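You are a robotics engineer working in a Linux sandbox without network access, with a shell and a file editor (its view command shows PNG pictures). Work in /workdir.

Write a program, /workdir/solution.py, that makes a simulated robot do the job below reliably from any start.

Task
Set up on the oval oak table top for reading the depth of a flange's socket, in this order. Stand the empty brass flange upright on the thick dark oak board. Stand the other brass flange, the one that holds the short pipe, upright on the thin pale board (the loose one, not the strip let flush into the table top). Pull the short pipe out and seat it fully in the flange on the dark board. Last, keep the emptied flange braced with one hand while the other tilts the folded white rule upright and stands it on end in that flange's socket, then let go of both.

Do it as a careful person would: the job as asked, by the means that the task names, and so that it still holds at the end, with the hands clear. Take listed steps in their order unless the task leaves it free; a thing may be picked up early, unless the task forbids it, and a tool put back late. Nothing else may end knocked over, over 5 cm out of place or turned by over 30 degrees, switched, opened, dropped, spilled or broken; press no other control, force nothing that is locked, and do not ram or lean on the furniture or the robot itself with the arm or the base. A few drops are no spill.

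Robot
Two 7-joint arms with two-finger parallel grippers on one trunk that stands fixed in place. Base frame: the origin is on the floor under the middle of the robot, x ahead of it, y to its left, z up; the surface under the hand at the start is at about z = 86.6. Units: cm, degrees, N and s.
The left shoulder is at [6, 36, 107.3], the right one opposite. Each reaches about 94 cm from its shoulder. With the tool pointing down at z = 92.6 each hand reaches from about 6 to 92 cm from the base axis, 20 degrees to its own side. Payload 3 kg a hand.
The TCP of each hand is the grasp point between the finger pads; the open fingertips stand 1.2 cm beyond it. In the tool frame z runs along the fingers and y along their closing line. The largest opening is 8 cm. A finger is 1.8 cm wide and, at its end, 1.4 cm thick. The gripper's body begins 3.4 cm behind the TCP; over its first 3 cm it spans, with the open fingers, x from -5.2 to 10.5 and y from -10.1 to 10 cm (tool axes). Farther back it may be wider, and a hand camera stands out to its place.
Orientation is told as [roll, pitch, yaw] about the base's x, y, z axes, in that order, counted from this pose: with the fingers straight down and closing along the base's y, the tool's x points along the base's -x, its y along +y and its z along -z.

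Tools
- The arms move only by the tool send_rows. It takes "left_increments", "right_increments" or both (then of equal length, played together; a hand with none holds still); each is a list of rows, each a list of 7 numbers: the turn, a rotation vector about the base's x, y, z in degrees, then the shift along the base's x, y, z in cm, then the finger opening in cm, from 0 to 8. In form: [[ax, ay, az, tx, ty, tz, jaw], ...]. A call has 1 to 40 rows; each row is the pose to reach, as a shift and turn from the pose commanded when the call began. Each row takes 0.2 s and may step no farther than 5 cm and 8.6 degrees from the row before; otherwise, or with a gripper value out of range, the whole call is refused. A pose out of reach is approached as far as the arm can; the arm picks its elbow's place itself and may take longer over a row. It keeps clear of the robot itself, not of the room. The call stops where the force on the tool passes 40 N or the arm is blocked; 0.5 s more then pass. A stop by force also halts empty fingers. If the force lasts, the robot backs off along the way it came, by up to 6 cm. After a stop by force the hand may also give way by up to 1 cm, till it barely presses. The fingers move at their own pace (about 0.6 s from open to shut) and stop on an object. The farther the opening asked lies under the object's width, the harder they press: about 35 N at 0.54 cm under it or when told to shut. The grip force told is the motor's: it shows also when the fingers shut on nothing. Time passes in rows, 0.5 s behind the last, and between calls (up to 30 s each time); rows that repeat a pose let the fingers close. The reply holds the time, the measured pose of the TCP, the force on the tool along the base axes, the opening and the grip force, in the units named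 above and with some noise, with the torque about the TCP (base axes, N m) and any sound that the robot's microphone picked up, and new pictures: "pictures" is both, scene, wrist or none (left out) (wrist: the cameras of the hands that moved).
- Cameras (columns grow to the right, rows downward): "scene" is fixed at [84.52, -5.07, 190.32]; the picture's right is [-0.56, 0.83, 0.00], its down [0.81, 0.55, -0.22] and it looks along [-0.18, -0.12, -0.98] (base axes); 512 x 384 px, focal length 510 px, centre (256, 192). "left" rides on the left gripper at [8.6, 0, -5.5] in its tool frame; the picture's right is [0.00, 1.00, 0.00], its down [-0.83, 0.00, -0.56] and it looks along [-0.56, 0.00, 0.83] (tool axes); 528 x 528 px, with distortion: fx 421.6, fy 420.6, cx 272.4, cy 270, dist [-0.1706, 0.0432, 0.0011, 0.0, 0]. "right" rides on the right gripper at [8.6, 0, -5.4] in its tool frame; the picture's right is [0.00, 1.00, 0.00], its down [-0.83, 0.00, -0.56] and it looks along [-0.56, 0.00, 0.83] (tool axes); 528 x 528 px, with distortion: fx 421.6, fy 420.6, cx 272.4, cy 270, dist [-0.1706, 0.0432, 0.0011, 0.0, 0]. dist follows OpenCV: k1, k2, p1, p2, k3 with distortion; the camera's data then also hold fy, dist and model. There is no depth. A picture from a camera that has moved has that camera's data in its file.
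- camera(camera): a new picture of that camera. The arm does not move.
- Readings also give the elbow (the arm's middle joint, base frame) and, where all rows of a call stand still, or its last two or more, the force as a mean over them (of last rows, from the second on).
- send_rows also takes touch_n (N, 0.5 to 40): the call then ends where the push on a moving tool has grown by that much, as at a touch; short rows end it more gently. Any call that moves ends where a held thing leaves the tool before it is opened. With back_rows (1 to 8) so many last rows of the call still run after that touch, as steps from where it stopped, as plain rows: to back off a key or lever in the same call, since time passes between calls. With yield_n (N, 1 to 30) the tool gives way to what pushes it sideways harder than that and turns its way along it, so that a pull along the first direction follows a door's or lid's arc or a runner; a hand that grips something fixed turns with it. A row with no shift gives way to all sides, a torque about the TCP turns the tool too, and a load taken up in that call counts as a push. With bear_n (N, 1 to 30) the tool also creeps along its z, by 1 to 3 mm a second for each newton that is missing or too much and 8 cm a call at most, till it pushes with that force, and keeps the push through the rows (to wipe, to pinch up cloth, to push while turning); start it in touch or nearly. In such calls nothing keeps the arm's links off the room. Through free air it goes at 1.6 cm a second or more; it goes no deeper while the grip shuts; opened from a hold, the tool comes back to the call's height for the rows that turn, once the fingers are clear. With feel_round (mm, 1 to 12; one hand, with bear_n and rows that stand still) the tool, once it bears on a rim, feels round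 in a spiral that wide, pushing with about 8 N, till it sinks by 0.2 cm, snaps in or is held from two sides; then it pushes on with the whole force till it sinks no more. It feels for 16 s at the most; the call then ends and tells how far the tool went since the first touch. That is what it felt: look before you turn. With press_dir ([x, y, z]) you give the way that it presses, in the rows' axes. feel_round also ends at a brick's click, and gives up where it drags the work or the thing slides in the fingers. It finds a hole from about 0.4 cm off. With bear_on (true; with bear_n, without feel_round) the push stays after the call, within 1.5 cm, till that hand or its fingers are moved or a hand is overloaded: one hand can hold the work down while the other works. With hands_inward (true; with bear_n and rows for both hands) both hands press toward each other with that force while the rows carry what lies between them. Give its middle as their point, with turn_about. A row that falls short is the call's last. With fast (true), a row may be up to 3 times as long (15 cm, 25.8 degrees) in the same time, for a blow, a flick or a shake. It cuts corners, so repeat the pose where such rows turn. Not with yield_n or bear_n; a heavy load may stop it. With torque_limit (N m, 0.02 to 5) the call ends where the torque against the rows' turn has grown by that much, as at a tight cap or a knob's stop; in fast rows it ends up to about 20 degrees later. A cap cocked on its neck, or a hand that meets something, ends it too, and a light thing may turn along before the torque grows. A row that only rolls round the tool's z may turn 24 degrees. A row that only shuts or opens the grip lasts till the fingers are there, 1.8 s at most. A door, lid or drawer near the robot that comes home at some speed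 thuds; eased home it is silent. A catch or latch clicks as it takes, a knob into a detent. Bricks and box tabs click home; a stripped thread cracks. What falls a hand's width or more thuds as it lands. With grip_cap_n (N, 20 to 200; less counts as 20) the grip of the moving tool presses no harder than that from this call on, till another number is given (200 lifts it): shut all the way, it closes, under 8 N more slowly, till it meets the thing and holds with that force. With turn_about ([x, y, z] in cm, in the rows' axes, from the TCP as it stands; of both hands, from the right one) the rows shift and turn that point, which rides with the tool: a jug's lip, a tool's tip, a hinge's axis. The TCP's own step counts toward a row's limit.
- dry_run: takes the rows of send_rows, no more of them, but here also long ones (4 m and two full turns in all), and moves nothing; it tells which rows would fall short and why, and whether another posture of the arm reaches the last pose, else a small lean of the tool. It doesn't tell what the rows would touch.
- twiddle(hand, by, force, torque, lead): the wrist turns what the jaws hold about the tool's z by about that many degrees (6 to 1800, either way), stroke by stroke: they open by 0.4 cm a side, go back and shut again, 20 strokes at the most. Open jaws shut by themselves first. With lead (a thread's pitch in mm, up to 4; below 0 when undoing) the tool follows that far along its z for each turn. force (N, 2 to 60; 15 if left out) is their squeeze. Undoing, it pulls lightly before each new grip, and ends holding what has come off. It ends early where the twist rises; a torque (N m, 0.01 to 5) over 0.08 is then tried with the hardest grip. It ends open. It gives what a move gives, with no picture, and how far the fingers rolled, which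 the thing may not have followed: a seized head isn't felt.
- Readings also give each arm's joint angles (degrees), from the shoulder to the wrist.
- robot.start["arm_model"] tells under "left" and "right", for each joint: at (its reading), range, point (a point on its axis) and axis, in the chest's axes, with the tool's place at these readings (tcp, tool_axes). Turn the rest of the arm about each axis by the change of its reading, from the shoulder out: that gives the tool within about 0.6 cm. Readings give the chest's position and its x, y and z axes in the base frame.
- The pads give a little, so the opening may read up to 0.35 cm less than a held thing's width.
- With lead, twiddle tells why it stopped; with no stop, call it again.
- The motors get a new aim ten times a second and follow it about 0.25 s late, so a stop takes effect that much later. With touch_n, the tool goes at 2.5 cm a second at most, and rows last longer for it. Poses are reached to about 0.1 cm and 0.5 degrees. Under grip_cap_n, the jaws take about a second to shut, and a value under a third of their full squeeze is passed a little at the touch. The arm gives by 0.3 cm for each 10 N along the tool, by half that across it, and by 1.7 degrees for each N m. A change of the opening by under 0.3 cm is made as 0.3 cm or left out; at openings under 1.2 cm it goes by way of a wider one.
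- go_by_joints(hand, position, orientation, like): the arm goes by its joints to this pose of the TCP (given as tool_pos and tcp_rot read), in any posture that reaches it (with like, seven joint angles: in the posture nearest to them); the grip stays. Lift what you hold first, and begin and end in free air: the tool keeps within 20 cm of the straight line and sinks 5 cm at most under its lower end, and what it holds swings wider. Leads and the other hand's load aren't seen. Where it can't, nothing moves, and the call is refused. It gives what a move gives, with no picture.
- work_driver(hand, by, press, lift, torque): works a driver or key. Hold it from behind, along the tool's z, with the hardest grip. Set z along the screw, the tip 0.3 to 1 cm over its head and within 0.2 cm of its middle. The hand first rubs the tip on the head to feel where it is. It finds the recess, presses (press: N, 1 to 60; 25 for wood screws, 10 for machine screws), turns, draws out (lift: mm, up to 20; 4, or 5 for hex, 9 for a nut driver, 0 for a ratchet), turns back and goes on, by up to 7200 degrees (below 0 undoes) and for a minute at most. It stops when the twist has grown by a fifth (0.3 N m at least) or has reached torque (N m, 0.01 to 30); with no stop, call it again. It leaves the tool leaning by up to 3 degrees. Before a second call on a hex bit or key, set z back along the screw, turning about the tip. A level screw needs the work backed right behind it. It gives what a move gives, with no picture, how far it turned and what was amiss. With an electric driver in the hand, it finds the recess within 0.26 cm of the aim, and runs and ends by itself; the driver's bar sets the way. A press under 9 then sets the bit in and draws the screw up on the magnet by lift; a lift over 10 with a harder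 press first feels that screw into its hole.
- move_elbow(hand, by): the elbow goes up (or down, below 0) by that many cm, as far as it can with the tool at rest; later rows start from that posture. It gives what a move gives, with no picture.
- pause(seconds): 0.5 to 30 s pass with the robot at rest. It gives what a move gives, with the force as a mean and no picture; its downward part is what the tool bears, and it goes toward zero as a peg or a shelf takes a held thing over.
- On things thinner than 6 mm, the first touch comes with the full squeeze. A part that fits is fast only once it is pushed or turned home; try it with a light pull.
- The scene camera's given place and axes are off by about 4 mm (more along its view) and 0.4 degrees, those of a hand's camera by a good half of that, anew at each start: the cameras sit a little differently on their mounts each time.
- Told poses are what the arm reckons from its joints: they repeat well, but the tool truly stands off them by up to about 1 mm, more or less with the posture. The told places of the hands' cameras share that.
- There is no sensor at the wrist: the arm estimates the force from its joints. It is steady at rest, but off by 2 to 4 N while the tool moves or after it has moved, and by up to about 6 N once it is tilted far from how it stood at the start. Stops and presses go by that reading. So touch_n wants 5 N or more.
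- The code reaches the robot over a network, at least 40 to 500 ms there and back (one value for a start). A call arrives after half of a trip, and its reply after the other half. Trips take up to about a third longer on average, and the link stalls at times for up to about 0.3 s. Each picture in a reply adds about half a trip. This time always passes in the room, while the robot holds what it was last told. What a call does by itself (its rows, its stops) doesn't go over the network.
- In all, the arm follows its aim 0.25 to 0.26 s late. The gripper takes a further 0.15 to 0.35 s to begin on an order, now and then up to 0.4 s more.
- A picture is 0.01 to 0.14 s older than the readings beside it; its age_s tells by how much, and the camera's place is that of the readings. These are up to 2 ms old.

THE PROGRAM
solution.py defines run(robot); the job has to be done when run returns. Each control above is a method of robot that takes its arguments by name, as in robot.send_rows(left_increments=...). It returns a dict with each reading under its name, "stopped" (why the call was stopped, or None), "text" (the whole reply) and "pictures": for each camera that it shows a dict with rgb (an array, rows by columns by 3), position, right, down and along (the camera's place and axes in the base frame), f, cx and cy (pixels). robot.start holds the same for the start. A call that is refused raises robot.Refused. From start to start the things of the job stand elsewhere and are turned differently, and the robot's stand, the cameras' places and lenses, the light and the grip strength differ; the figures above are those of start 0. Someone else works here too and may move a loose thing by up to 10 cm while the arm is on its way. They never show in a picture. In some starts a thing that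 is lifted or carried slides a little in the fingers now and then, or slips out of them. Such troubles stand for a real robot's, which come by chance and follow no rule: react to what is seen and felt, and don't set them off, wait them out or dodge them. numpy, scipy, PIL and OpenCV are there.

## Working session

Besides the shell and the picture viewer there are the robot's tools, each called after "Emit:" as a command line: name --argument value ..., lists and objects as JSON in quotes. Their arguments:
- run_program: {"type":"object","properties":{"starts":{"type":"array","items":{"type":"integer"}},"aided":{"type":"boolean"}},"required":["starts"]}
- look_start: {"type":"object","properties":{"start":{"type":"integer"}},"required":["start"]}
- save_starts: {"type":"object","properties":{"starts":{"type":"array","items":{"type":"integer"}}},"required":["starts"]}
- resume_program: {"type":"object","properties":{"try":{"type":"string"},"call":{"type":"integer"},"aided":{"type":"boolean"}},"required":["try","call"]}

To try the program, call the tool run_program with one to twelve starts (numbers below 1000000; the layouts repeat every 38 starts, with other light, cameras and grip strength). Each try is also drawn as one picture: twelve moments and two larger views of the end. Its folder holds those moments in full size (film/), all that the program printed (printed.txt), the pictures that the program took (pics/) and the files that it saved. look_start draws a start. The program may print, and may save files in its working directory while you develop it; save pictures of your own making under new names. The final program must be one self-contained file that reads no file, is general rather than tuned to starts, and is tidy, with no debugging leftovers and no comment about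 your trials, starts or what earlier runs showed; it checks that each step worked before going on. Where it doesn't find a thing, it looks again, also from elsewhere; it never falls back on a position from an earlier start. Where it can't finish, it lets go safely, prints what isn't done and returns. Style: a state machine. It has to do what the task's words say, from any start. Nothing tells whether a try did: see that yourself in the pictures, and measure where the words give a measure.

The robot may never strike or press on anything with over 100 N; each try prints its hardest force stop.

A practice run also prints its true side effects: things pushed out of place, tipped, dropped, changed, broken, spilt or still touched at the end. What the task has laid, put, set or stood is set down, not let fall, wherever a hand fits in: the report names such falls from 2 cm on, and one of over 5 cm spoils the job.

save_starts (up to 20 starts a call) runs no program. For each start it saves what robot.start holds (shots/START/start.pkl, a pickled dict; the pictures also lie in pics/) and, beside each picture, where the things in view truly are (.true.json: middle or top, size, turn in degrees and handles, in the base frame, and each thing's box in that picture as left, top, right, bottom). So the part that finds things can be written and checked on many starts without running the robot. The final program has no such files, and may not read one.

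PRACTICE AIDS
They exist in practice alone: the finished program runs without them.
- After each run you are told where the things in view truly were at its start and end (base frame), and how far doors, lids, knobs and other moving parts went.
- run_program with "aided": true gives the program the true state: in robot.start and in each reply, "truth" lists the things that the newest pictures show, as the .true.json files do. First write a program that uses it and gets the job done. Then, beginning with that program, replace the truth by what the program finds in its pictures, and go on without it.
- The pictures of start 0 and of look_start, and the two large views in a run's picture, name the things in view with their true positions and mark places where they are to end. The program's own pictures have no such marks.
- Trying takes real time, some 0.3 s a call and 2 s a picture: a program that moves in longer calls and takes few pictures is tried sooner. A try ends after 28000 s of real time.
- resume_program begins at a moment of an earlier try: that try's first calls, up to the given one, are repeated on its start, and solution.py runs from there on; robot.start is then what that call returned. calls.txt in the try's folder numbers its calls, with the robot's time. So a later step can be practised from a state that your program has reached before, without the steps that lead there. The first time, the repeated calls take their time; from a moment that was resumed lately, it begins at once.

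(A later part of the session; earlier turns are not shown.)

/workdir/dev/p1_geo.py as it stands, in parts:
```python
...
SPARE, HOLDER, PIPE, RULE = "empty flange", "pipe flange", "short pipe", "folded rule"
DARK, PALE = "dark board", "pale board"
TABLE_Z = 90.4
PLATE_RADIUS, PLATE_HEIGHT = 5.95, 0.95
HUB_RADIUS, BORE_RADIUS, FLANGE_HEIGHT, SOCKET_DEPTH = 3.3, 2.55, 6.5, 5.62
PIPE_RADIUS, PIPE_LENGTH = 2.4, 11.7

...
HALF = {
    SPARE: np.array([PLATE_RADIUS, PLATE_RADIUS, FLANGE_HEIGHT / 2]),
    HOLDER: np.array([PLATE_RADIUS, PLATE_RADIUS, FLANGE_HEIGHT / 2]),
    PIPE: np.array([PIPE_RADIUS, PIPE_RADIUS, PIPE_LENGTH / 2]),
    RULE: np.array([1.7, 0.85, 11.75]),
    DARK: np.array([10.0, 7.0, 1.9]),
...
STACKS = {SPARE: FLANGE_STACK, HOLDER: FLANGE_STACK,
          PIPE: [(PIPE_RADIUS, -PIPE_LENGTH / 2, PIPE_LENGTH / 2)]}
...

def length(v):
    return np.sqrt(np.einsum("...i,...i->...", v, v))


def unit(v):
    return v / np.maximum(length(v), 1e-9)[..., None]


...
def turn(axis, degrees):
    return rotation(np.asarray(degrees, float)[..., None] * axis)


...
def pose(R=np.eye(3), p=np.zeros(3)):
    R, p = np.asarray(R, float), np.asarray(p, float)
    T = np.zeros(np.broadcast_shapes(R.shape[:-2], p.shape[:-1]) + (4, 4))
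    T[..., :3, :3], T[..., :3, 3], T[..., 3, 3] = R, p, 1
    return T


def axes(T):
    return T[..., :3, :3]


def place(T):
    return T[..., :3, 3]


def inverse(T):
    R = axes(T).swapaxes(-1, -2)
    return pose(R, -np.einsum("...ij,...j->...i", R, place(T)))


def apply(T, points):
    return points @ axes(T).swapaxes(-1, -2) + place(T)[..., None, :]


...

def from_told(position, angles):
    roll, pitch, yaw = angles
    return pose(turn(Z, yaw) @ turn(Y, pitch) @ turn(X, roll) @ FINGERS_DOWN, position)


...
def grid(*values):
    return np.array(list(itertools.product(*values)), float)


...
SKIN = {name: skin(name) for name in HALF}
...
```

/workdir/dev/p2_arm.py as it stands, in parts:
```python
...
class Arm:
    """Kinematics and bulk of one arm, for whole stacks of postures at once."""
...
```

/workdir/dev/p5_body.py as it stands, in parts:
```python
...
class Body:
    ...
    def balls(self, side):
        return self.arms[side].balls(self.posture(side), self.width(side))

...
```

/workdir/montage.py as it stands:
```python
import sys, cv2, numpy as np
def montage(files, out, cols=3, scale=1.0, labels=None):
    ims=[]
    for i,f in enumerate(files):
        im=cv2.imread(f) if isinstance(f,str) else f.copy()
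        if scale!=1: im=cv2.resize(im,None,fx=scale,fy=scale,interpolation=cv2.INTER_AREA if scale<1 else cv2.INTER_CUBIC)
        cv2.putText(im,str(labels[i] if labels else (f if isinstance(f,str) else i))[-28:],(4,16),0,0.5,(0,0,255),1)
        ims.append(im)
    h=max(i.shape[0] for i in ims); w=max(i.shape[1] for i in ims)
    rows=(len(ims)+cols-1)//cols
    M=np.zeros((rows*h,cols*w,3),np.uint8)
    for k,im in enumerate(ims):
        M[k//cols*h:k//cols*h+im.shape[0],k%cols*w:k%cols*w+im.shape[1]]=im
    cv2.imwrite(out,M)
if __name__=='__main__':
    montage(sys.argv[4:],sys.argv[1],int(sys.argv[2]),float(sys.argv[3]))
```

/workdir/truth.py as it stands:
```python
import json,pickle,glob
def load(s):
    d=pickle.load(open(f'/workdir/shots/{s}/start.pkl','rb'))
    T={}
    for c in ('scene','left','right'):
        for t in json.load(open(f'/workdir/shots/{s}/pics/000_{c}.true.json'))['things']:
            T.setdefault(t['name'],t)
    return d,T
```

View /workdir/view/m.png

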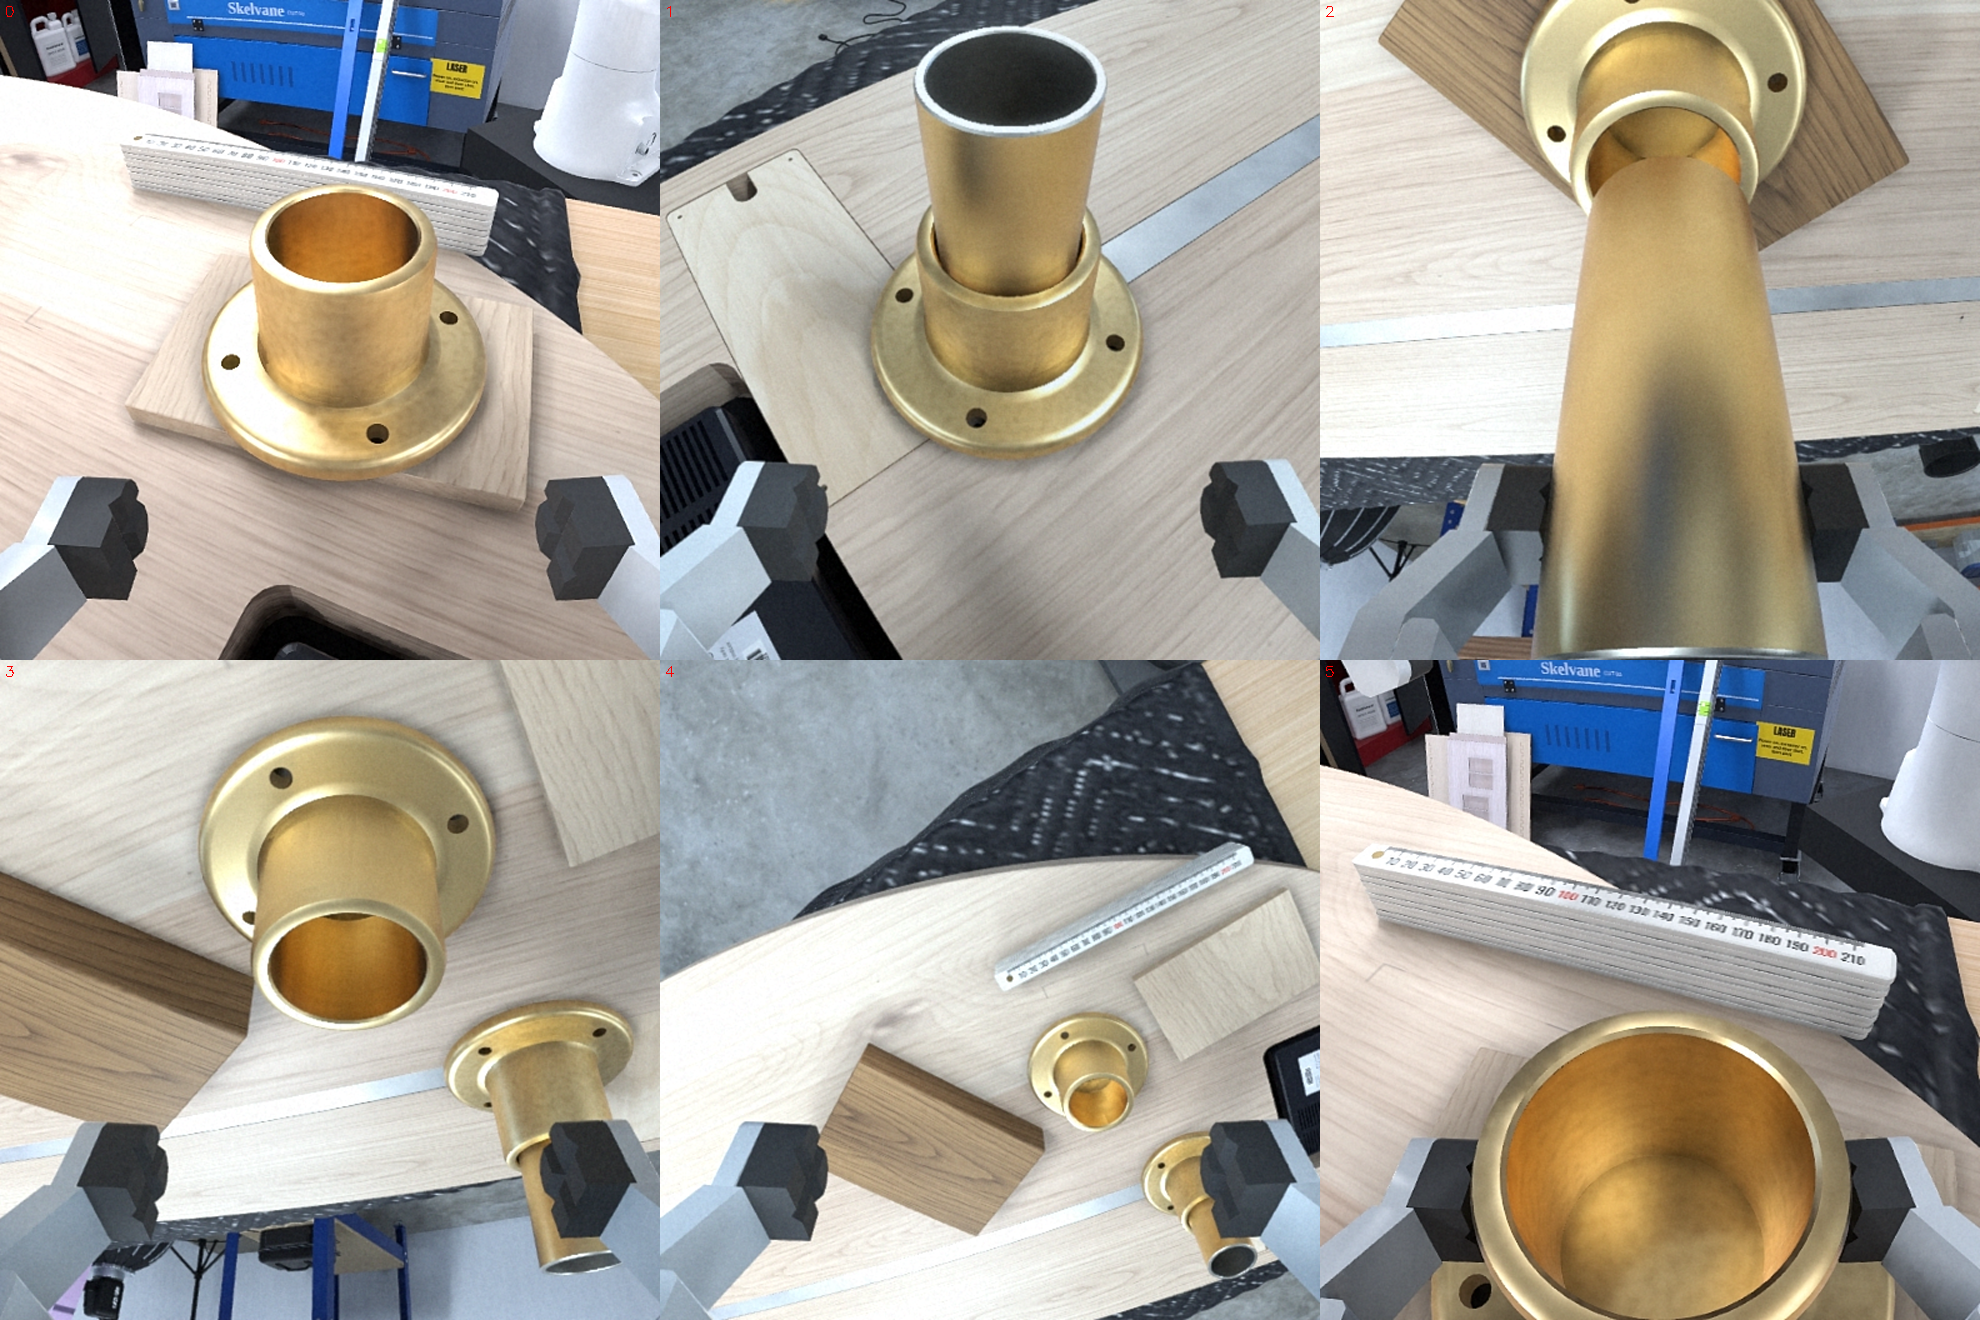

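```bash
cd /workdir; cat > dev/p4_vision.py <<'E'


# ---------------------------------------------------------------- outlines of the things

STRETCH = (np.arange(4) + 0.5) / 4      # where a short stretch of an edge is sampled


def straight_edge(start, end, a, b, rounding, crease, pieces):
    """Samples of an edge between faces with the normals a and b.

    A crease also shows where both faces are in view; other edges only as a silhouette.
    """
    u = (np.arange(pieces)[:, None] + STRETCH)[..., None] / pieces
    points = start + u * (end - start)
    return points, a + 0 * points, b + 0 * points, rounding + 0 * u[..., 0], crease + 0 * u[..., 0]


def round_edge(radius, z, outward, upward, rounding, crease, pieces):
    angles = (np.arange(pieces)[:, None] + STRETCH) * 360 / pieces
    radial = turn(Z, angles) @ X
    points = (radius - outward * rounding) * radial + (z - upward * rounding) * Z
    return points, outward * radial, upward * Z + 0 * radial, rounding + 0 * angles, crease + 0 * angles


def flanks(radius, foot, top, pieces):
    """The sides of a cylinder, as four edges along its axis that are rounded by its radius."""
    return [straight_edge(foot * Z, top * Z, a, np.cross(Z, a), radius, 0, pieces) for a in (X, Y, -X, -Y)]


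def box_edges(half, piece):
    edges = []
    for along, a, b in ((X, Y, Z), (Y, Z, X), (Z, X, Y)):
        reach = along * half * 0.94
        for i, j in grid((-1, 1), (-1, 1)):
            middle = (i * a + j * b) * half
            edges.append(straight_edge(middle - reach, middle + reach, i * a, j * b, 0.0, 1,
                                       round(2 * length(reach) / piece)))
    return [edge for edge in edges if len(edge[0])]


class Outline:
    """All edges of a thing in its own frame, as stretches by samples."""

    def __init__(self, edges):
        self.points, self.a, self.b, self.rounding, self.crease = (
            np.concatenate(part) for part in zip(*edges))
        self.tangent = np.cross(self.a, self.b)

    def seen_from(self, eye, T):
        """Points on the edges, directions across them, and whether they face the eye."""
        R = axes(T)[..., None, :, :].swapaxes(-1, -2)
        ray = apply(inverse(T), eye[None])[..., None, :] - self.points
        ray -= dot(ray, self.tangent)[..., None] * self.tangent
        sine = np.minimum(self.rounding / length(ray), 0.9)[..., None]
        ray = unit(ray)
        across = np.cross(self.tangent, ray)
        a, b, middle = dot(ray, self.a), dot(ray, self.b), unit(self.a + self.b)
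        grazing = sine * ray + np.sqrt(1 - sine ** 2) * np.sign(dot(across, middle))[..., None] * across
        silhouette = a * b < 0
        points = self.points + self.rounding[..., None] * np.where(silhouette[..., None], grazing, middle)
        facing = silhouette | ((self.crease > 0) & (a > 0) & (b > 0))
        return points @ R + place(T)[..., None, None, :], across @ R, facing


FLANGE_OUTLINE = Outline(
    [round_edge(PLATE_RADIUS, -FLANGE_HEIGHT / 2, 1, -1, 0.1, 0, 14),
     round_edge(PLATE_RADIUS, PLATE_HEIGHT - FLANGE_HEIGHT / 2, 1, 1, 0.4, 0, 14),
     round_edge(HUB_RADIUS, FLANGE_HEIGHT / 2, 1, 1, 0.3, 0, 10),
     round_edge(BORE_RADIUS, FLANGE_HEIGHT / 2, -1, 1, 0.15, 1, 10)]
    + flanks(HUB_RADIUS, -1.2, FLANGE_HEIGHT / 2 - 0.4, 2))
OUTLINES = {
    SPARE: FLANGE_OUTLINE,
    HOLDER: FLANGE_OUTLINE,
    PIPE: Outline([round_edge(radius, end * PIPE_LENGTH / 2, outward, end, 0.03, 1, 8)
                   for radius, outward in ((PIPE_RADIUS, 1), (PIPE_BORE, -1)) for end in (-1, 1)]
                  + flanks(PIPE_RADIUS, -PIPE_LENGTH / 2, PIPE_LENGTH / 2, 5)),
    RULE: Outline(box_edges(HALF[RULE], 2.8)),
    DARK: Outline(box_edges(HALF[DARK], 3.5)),
    PALE: Outline(box_edges(HALF[PALE], 3.0)),
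}


def distance_along(name, T, eye, rays, shrink):
    """How far rays from the eye go before they enter a thing; infinite if they miss it."""
    origin, rays = (eye - place(T)) @ axes(T), rays @ axes(T) + 1e-9

    def slabs(low, high):
        a, b = (low + shrink - origin) / rays, (high - shrink - origin) / rays
        return np.minimum(a, b), np.maximum(a, b)

    if name not in STACKS:
        enter, leave = slabs(-HALF[name], HALF[name])
        spans = [(enter.max(-1), leave.min(-1))]
    else:
        spans, square = [], dot(rays[..., :2], rays[..., :2])
        closest = -(rays[..., :2] @ origin[:2]) / square
        for radius, foot, top in STACKS[name]:
            chord = closest ** 2 - (origin[:2] @ origin[:2] - (radius - shrink) ** 2) / square
            chord = np.sqrt(np.maximum(chord, 0))
            enter, leave = slabs(foot, top)
            spans.append((np.maximum(enter[..., 2], closest - chord), np.minimum(leave[..., 2], closest + chord)))
    return np.min([np.where((0 < enter) & (enter < leave), enter, np.inf) for enter, leave in spans], 0)


# ---------------------------------------------------------------- one picture

# From the logarithms of red, green and blue to lightness, warmth and greenness.
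CHANNELS = np.array([[1 / 3, 1 / 3, 1 / 3], [1.2, 0, -1.2], [-1, 2, -1]], np.float32)
COARSE = 4            # pixels to a cell of the map of what is covered


class View:
    """A picture, with its camera and with the balls of the arms that may hide things in it."""

    def __init__(self, camera, picture, balls):
        self.camera, self.balls = camera, balls
        self.told = pose(np.transpose([picture[key] for key in ("right", "down", "along")]), picture["position"])
        self.pose = self.told
        self.focal = np.array([picture["f"], picture.get("fy", picture["f"])])
        self.centre = np.array([picture["cx"], picture["cy"]])
        self.distortion = np.array(picture.get("dist", np.zeros(5)), float)
        self.colours = np.log(picture["rgb"].astype(np.float32) + 25) @ CHANNELS.T
        self.size = np.array(self.colours.shape[1::-1])
        self.blurs = {}

    @property
    def eye(self):
        return place(self.pose)

    def project(self, points):
        """Pixels of points, and whether they lie in the picture."""
        x, y, z = np.moveaxis((points - self.eye) @ axes(self.pose), -1, 0)
        x, y = x / np.maximum(z, 1), y / np.maximum(z, 1)
        k1, k2, p1, p2, k3 = self.distortion
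        r2 = x * x + y * y
        scale = 1 + r2 * (k1 + r2 * (k2 + r2 * k3)) + 2 * (p1 * y + p2 * x)
        pixels = np.stack([x * scale + p2 * r2, y * scale + p1 * r2], -1) * self.focal + self.centre - 0.5
        inside = (z > 1) & ((pixels > 1) & (pixels < self.size - 2)).all(-1)
        return np.where(inside[..., None], pixels, 0), inside

    def pixel_size(self, points):
        return length(points - self.eye) / self.focal[0]

    def sample(self, pixels, blur):
        level = round(2 * math.log2(max(blur, 0.6)))
        if level not in self.blurs:
            self.blurs[level] = cv2.GaussianBlur(self.colours, (0, 0), 2 ** (level / 2))
        rows = pixels.reshape(len(pixels), -1, 2).astype(np.float32)
        return cv2.remap(self.blurs[level], rows, None, cv2.INTER_LINEAR).reshape(*pixels.shape[:-1], 3)

    def free_range(self, rays, things, shrink):
        """How far rays go before they meet an arm or one of the things."""
        centres, radii = self.balls[0] - self.eye, self.balls[1] + 0.35
        along = rays @ centres.T
        hit = (along > 1) & (dot(centres, centres) - along ** 2 < radii ** 2) & (length(centres) > radii + 1)
        ranges = [np.where(hit, along - radii, np.inf).min(-1)]
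        return np.min(ranges + [distance_along(name, T, self.eye, rays, shrink) for name, T in things], 0)

    def cover(self, things):
        """A coarse map of how far the view is free."""
        cells = np.stack(np.meshgrid(*[np.arange(COARSE / 2, size, COARSE) for size in self.size]), -1)
        flat = cv2.undistortPoints(((cells - self.centre) / self.focal).reshape(-1, 1, 2), np.eye(3), self.distortion)
        rays = unit(np.c_[flat[:, 0], np.ones(len(flat))]) @ axes(self.pose).T
        return self.free_range(rays, things, -0.2).reshape(cells.shape[:2])

    def edge_profiles(self, name, T, things, step, reach):
        """Strength of the picture's edges across each visible stretch of a thing's outline.

        Returns each stretch's middle and direction across, its offsets in cm, and the strengths.
        """
        points, across, shown = OUTLINES[name].seen_from(self.eye, T)
        rays = points - self.eye
        shown &= self.free_range(unit(rays), things, 0.22) > length(rays) - 0.4
        steps = np.maximum(step, 0.7 * self.pixel_size(points.mean(1)))
        offsets = steps[:, None] * np.arange(-reach - 1, reach + 2)
        pixels, inside = self.project(points[:, :, None] + offsets[:, None, :, None] * across[:, :, None])
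        shown &= inside.all(-1)
        keep = shown.sum(1) >= 3
        if not keep.any():
            return None
        share = shown[keep] / shown[keep].sum(1, keepdims=True)
        blur = 0.8 * np.median(steps[keep] / self.pixel_size(points[keep].mean(1)))
        colours = np.einsum("gs,gsoc->goc", share, self.sample(pixels[keep], blur))
        middles, across = (np.einsum("gs,gsc->gc", share, v[keep]) for v in (points, across))
        return middles, unit(across), offsets[keep, 1:-1], length(colours[:, 2:] - colours[:, :-2])
E
python3 - <<'E'
s=open('/workdir/dev/p1_geo.py').read()
s=s.replace('''def length(v):
    return np.sqrt(np.einsum("...i,...i->...", v, v))
''','''def dot(a, b):
    return np.einsum("...i,...i->...", a, b)


def length(v):
    return np.sqrt(dot(v, v))
''')
s=s.replace("PIPE_RADIUS, PIPE_LENGTH = 2.4, 11.7","PIPE_RADIUS, PIPE_BORE, PIPE_LENGTH = 2.4, 2.1, 11.7")
open('/workdir/dev/p1_geo.py','w').write(s)
E
cat > dev/vt.py <<'E'
import sys,time,pickle
sys.path.insert(0,'/workdir')
for f in ('p1_geo','p2_arm','p3_plan','p4_vision'): exec(open(f'/workdir/dev/{f}.py').read())
import truth as TR
from montage import montage
np.set_printoptions(precision=2,suppress=True,linewidth=200)
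NAMES={SPARE:'spare flange',HOLDER:'pipe flange',PIPE:'short pipe',DARK:'dark oak sample',PALE:'thin test board',RULE:'folding rule'}
def world_of(T):
    W={}
    for n,tn in NAMES.items():
        if tn not in T: continue
        t=T[tn]; c=np.array(t['centre'],float)
        if n==RULE:
            if t['foot_top_z'][1]-t['foot_top_z'][0]>20: R=np.eye(3)
            else: R=turn(Z,float(t['yaw']))@turn(Y,90.)@turn(Z,90.*(t['tilt']>45))
        elif n in STACKS: R=np.eye(3); c[2]=t['foot_top_z'][0]+HALF[n][2]
        else: R=turn(Z,t['yaw']+90.*(n==DARK))
        W[n]=pose(R,c)
    return W
def balls_of(arms,r):
    b=[arms[s].balls(np.array(r[s+'_joint angles'],float),r[s+'_width']) for s in('left','right')]
    return tuple(np.concatenate(x) for x in zip(*b))
def draw(view,rgb,W,scale=2):
    im=cv2.resize(cv2.cvtColor(rgb,cv2.COLOR_RGB2BGR),None,fx=scale,fy=scale,interpolation=cv2.INTER_CUBIC)
    for n,T in W.items():
        p,a,sh=OUTLINES[n].seen_from(view.eye,T); rays=p-view.eye
        sh&=view.free_range(unit(rays),W.items(),0.22)>length(rays)-0.4
        px,ins=view.project(p)
        for q in px[sh&ins]: cv2.circle(im,tuple(np.round(((q+.5)*scale-.5)*16).astype(int).tolist()),20,(255,0,0) if n!=PIPE else (0,0,255),-1,cv2.LINE_AA,4)
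    return im
E
cat > /tmp/a.py <<'E'
exec(open('/workdir/dev/vt.py').read())
m,c,log=pickle.load(open('/workdir/runs/006_start2/log.pkl','rb'))
st={'arm_model':m,'chest position':c}; arms={s:Arm(s,st) for s in('left','right')}
ims=[]
for i,cam in((19,'left'),(9,'right'),(16,'right'),(4,'right'),(0,'right'),(14,'scene')):
    l=log[i]; v=View(cam,l['pics'][cam],balls_of(arms,l['reading'])); W=world_of(l['truth'])
    im=draw(v,l['pics'][cam]['rgb'],W,1.25); t=time.time(); cv=v.cover([]); print(time.time()-t)
    cv=cv2.resize(np.isfinite(cv).astype(np.uint8),im.shape[1::-1],interpolation=cv2.INTER_NEAREST)>0
    im[cv]=im[cv]*[1,0.6,1]; ims.append(im)
montage(ims,'/workdir/view/m.png',3,1)
E
python3 /tmp/a.py
```

```text
0.10516977310180664
0.04870104789733887
0.050312042236328125
0.04537820816040039
0.044275522232055664
0.03258848190307617
```

View /workdir/view/m.png

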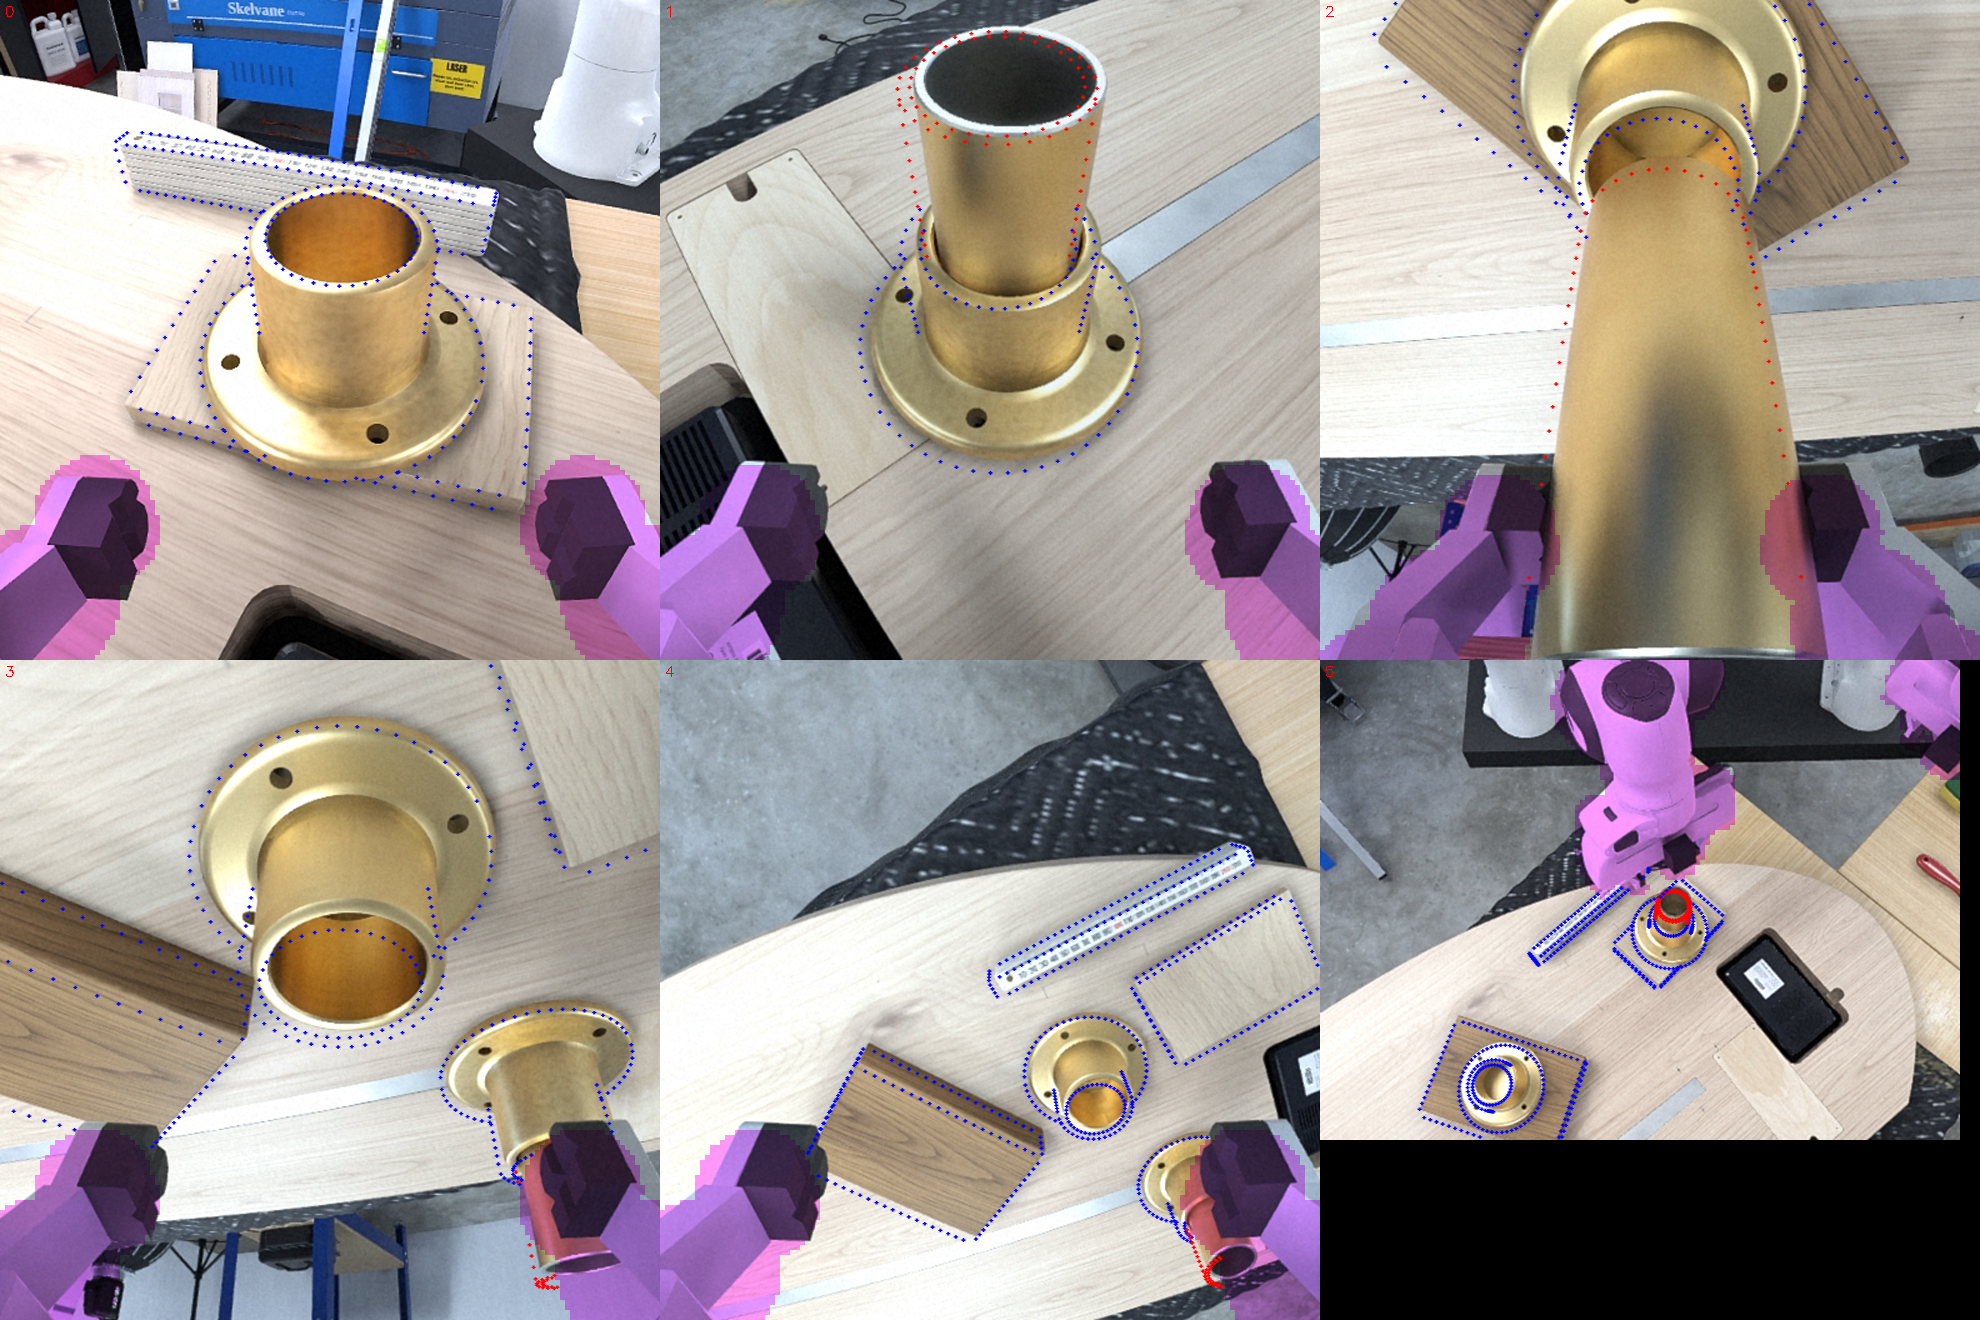

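```bash
cd /workdir; cat > /tmp/a.py <<'E'
exec(open('/workdir/dev/vt.py').read())
out={n:[] for n in NAMES}; out['table']=[]; refs=[]
for s in range(40):
    d,T=TR.load(s); W=world_of(T); arms={k:Arm(k,d) for k in('left','right')}
    for cam,pic in d['pictures'].items():
        v=View(cam,pic,balls_of(arms,d))
        g=grid(np.arange(64,100,2.),np.arange(-45,10,2.),[TABLE_Z]); px,ins=v.project(g); ins&=np.isinf(v.free_range(unit(g-v.eye),[],0))
        if ins.sum()<40: continue
        col=v.sample(px[ins][None],1.5)[0]
        ref=np.median(col[col[:,0]>=np.median(col[:,0])],0); refs.append(ref)
        free=np.isinf(v.free_range(unit(g-v.eye),W.items(),-1))[ins]
        out['table'].append(col[free]-ref)
        for n in W:
            p=apply(W[n],SKIN[n]*0.6); px,ins=v.project(p)
            ins&=v.free_range(unit(p-v.eye),[(k,t) for k,t in W.items() if k!=n],0)>length(p-v.eye)
            if ins.any(): out[n].append(v.sample(px[ins][None],0.3/v.pixel_size(place(W[n])))[0]-ref)
print(np.percentile(refs,[1,50,99],axis=0))
for n,o in out.items():
    o=np.concatenate(o); print(n,len(o)); print(np.percentile(o,[2,10,30,50,70,90,98],axis=0).T)
E
python3 /tmp/a.py
```

```text
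[[ 5.29 -0.   -0.03]
 [ 5.43  0.13  0.  ]
 [ 5.6   0.29  0.04]]
empty flange 4838
[[-0.83 -0.65 -0.45 -0.36 -0.27 -0.1   0.12]
 [-0.04  0.2   0.35  0.43  0.5   0.73  1.22]
 [ 0.03  0.11  0.16  0.17  0.19  0.24  0.39]]
pipe flange 2140
[[-0.56 -0.49 -0.36 -0.29 -0.2  -0.05  0.07]
 [-0.03  0.11  0.26  0.35  0.42  0.51  0.57]
 [ 0.03  0.09  0.14  0.16  0.18  0.2   0.23]]
short pipe 895
[[-1.15 -0.96 -0.77 -0.55 -0.42 -0.35 -0.29]
 [-0.02  0.13  0.27  0.33  0.44  0.52  0.59]
 [ 0.03  0.07  0.12  0.15  0.16  0.18  0.21]]
dark board 7788
[[-0.55 -0.45 -0.4  -0.37 -0.34 -0.31 -0.28]
 [ 0.17  0.2   0.23  0.26  0.29  0.33  0.4 ]
 [-0.01  0.01  0.02  0.03  0.04  0.05  0.06]]
pale board 4409
[[-0.14 -0.09 -0.06 -0.03 -0.01  0.02  0.05]
 [-0.01 -0.    0.01  0.02  0.03  0.05  0.07]
 [ 0.01  0.01  0.02  0.02  0.02  0.03  0.03]]
folded rule 2929
[[-0.42 -0.29 -0.16 -0.08 -0.03  0.03  0.1 ]
 [-0.21 -0.19 -0.17 -0.15 -0.13 -0.09 -0.04]
 [-0.04 -0.01  0.    0.01  0.01  0.01  0.02]]
table 22313
[[-1.48 -0.62 -0.07 -0.02  0.01  0.06  0.11]
 [-0.36 -0.18 -0.02 -0.    0.01  0.04  0.06]
 [-0.08 -0.02 -0.01 -0.    0.    0.01  0.02]]
```

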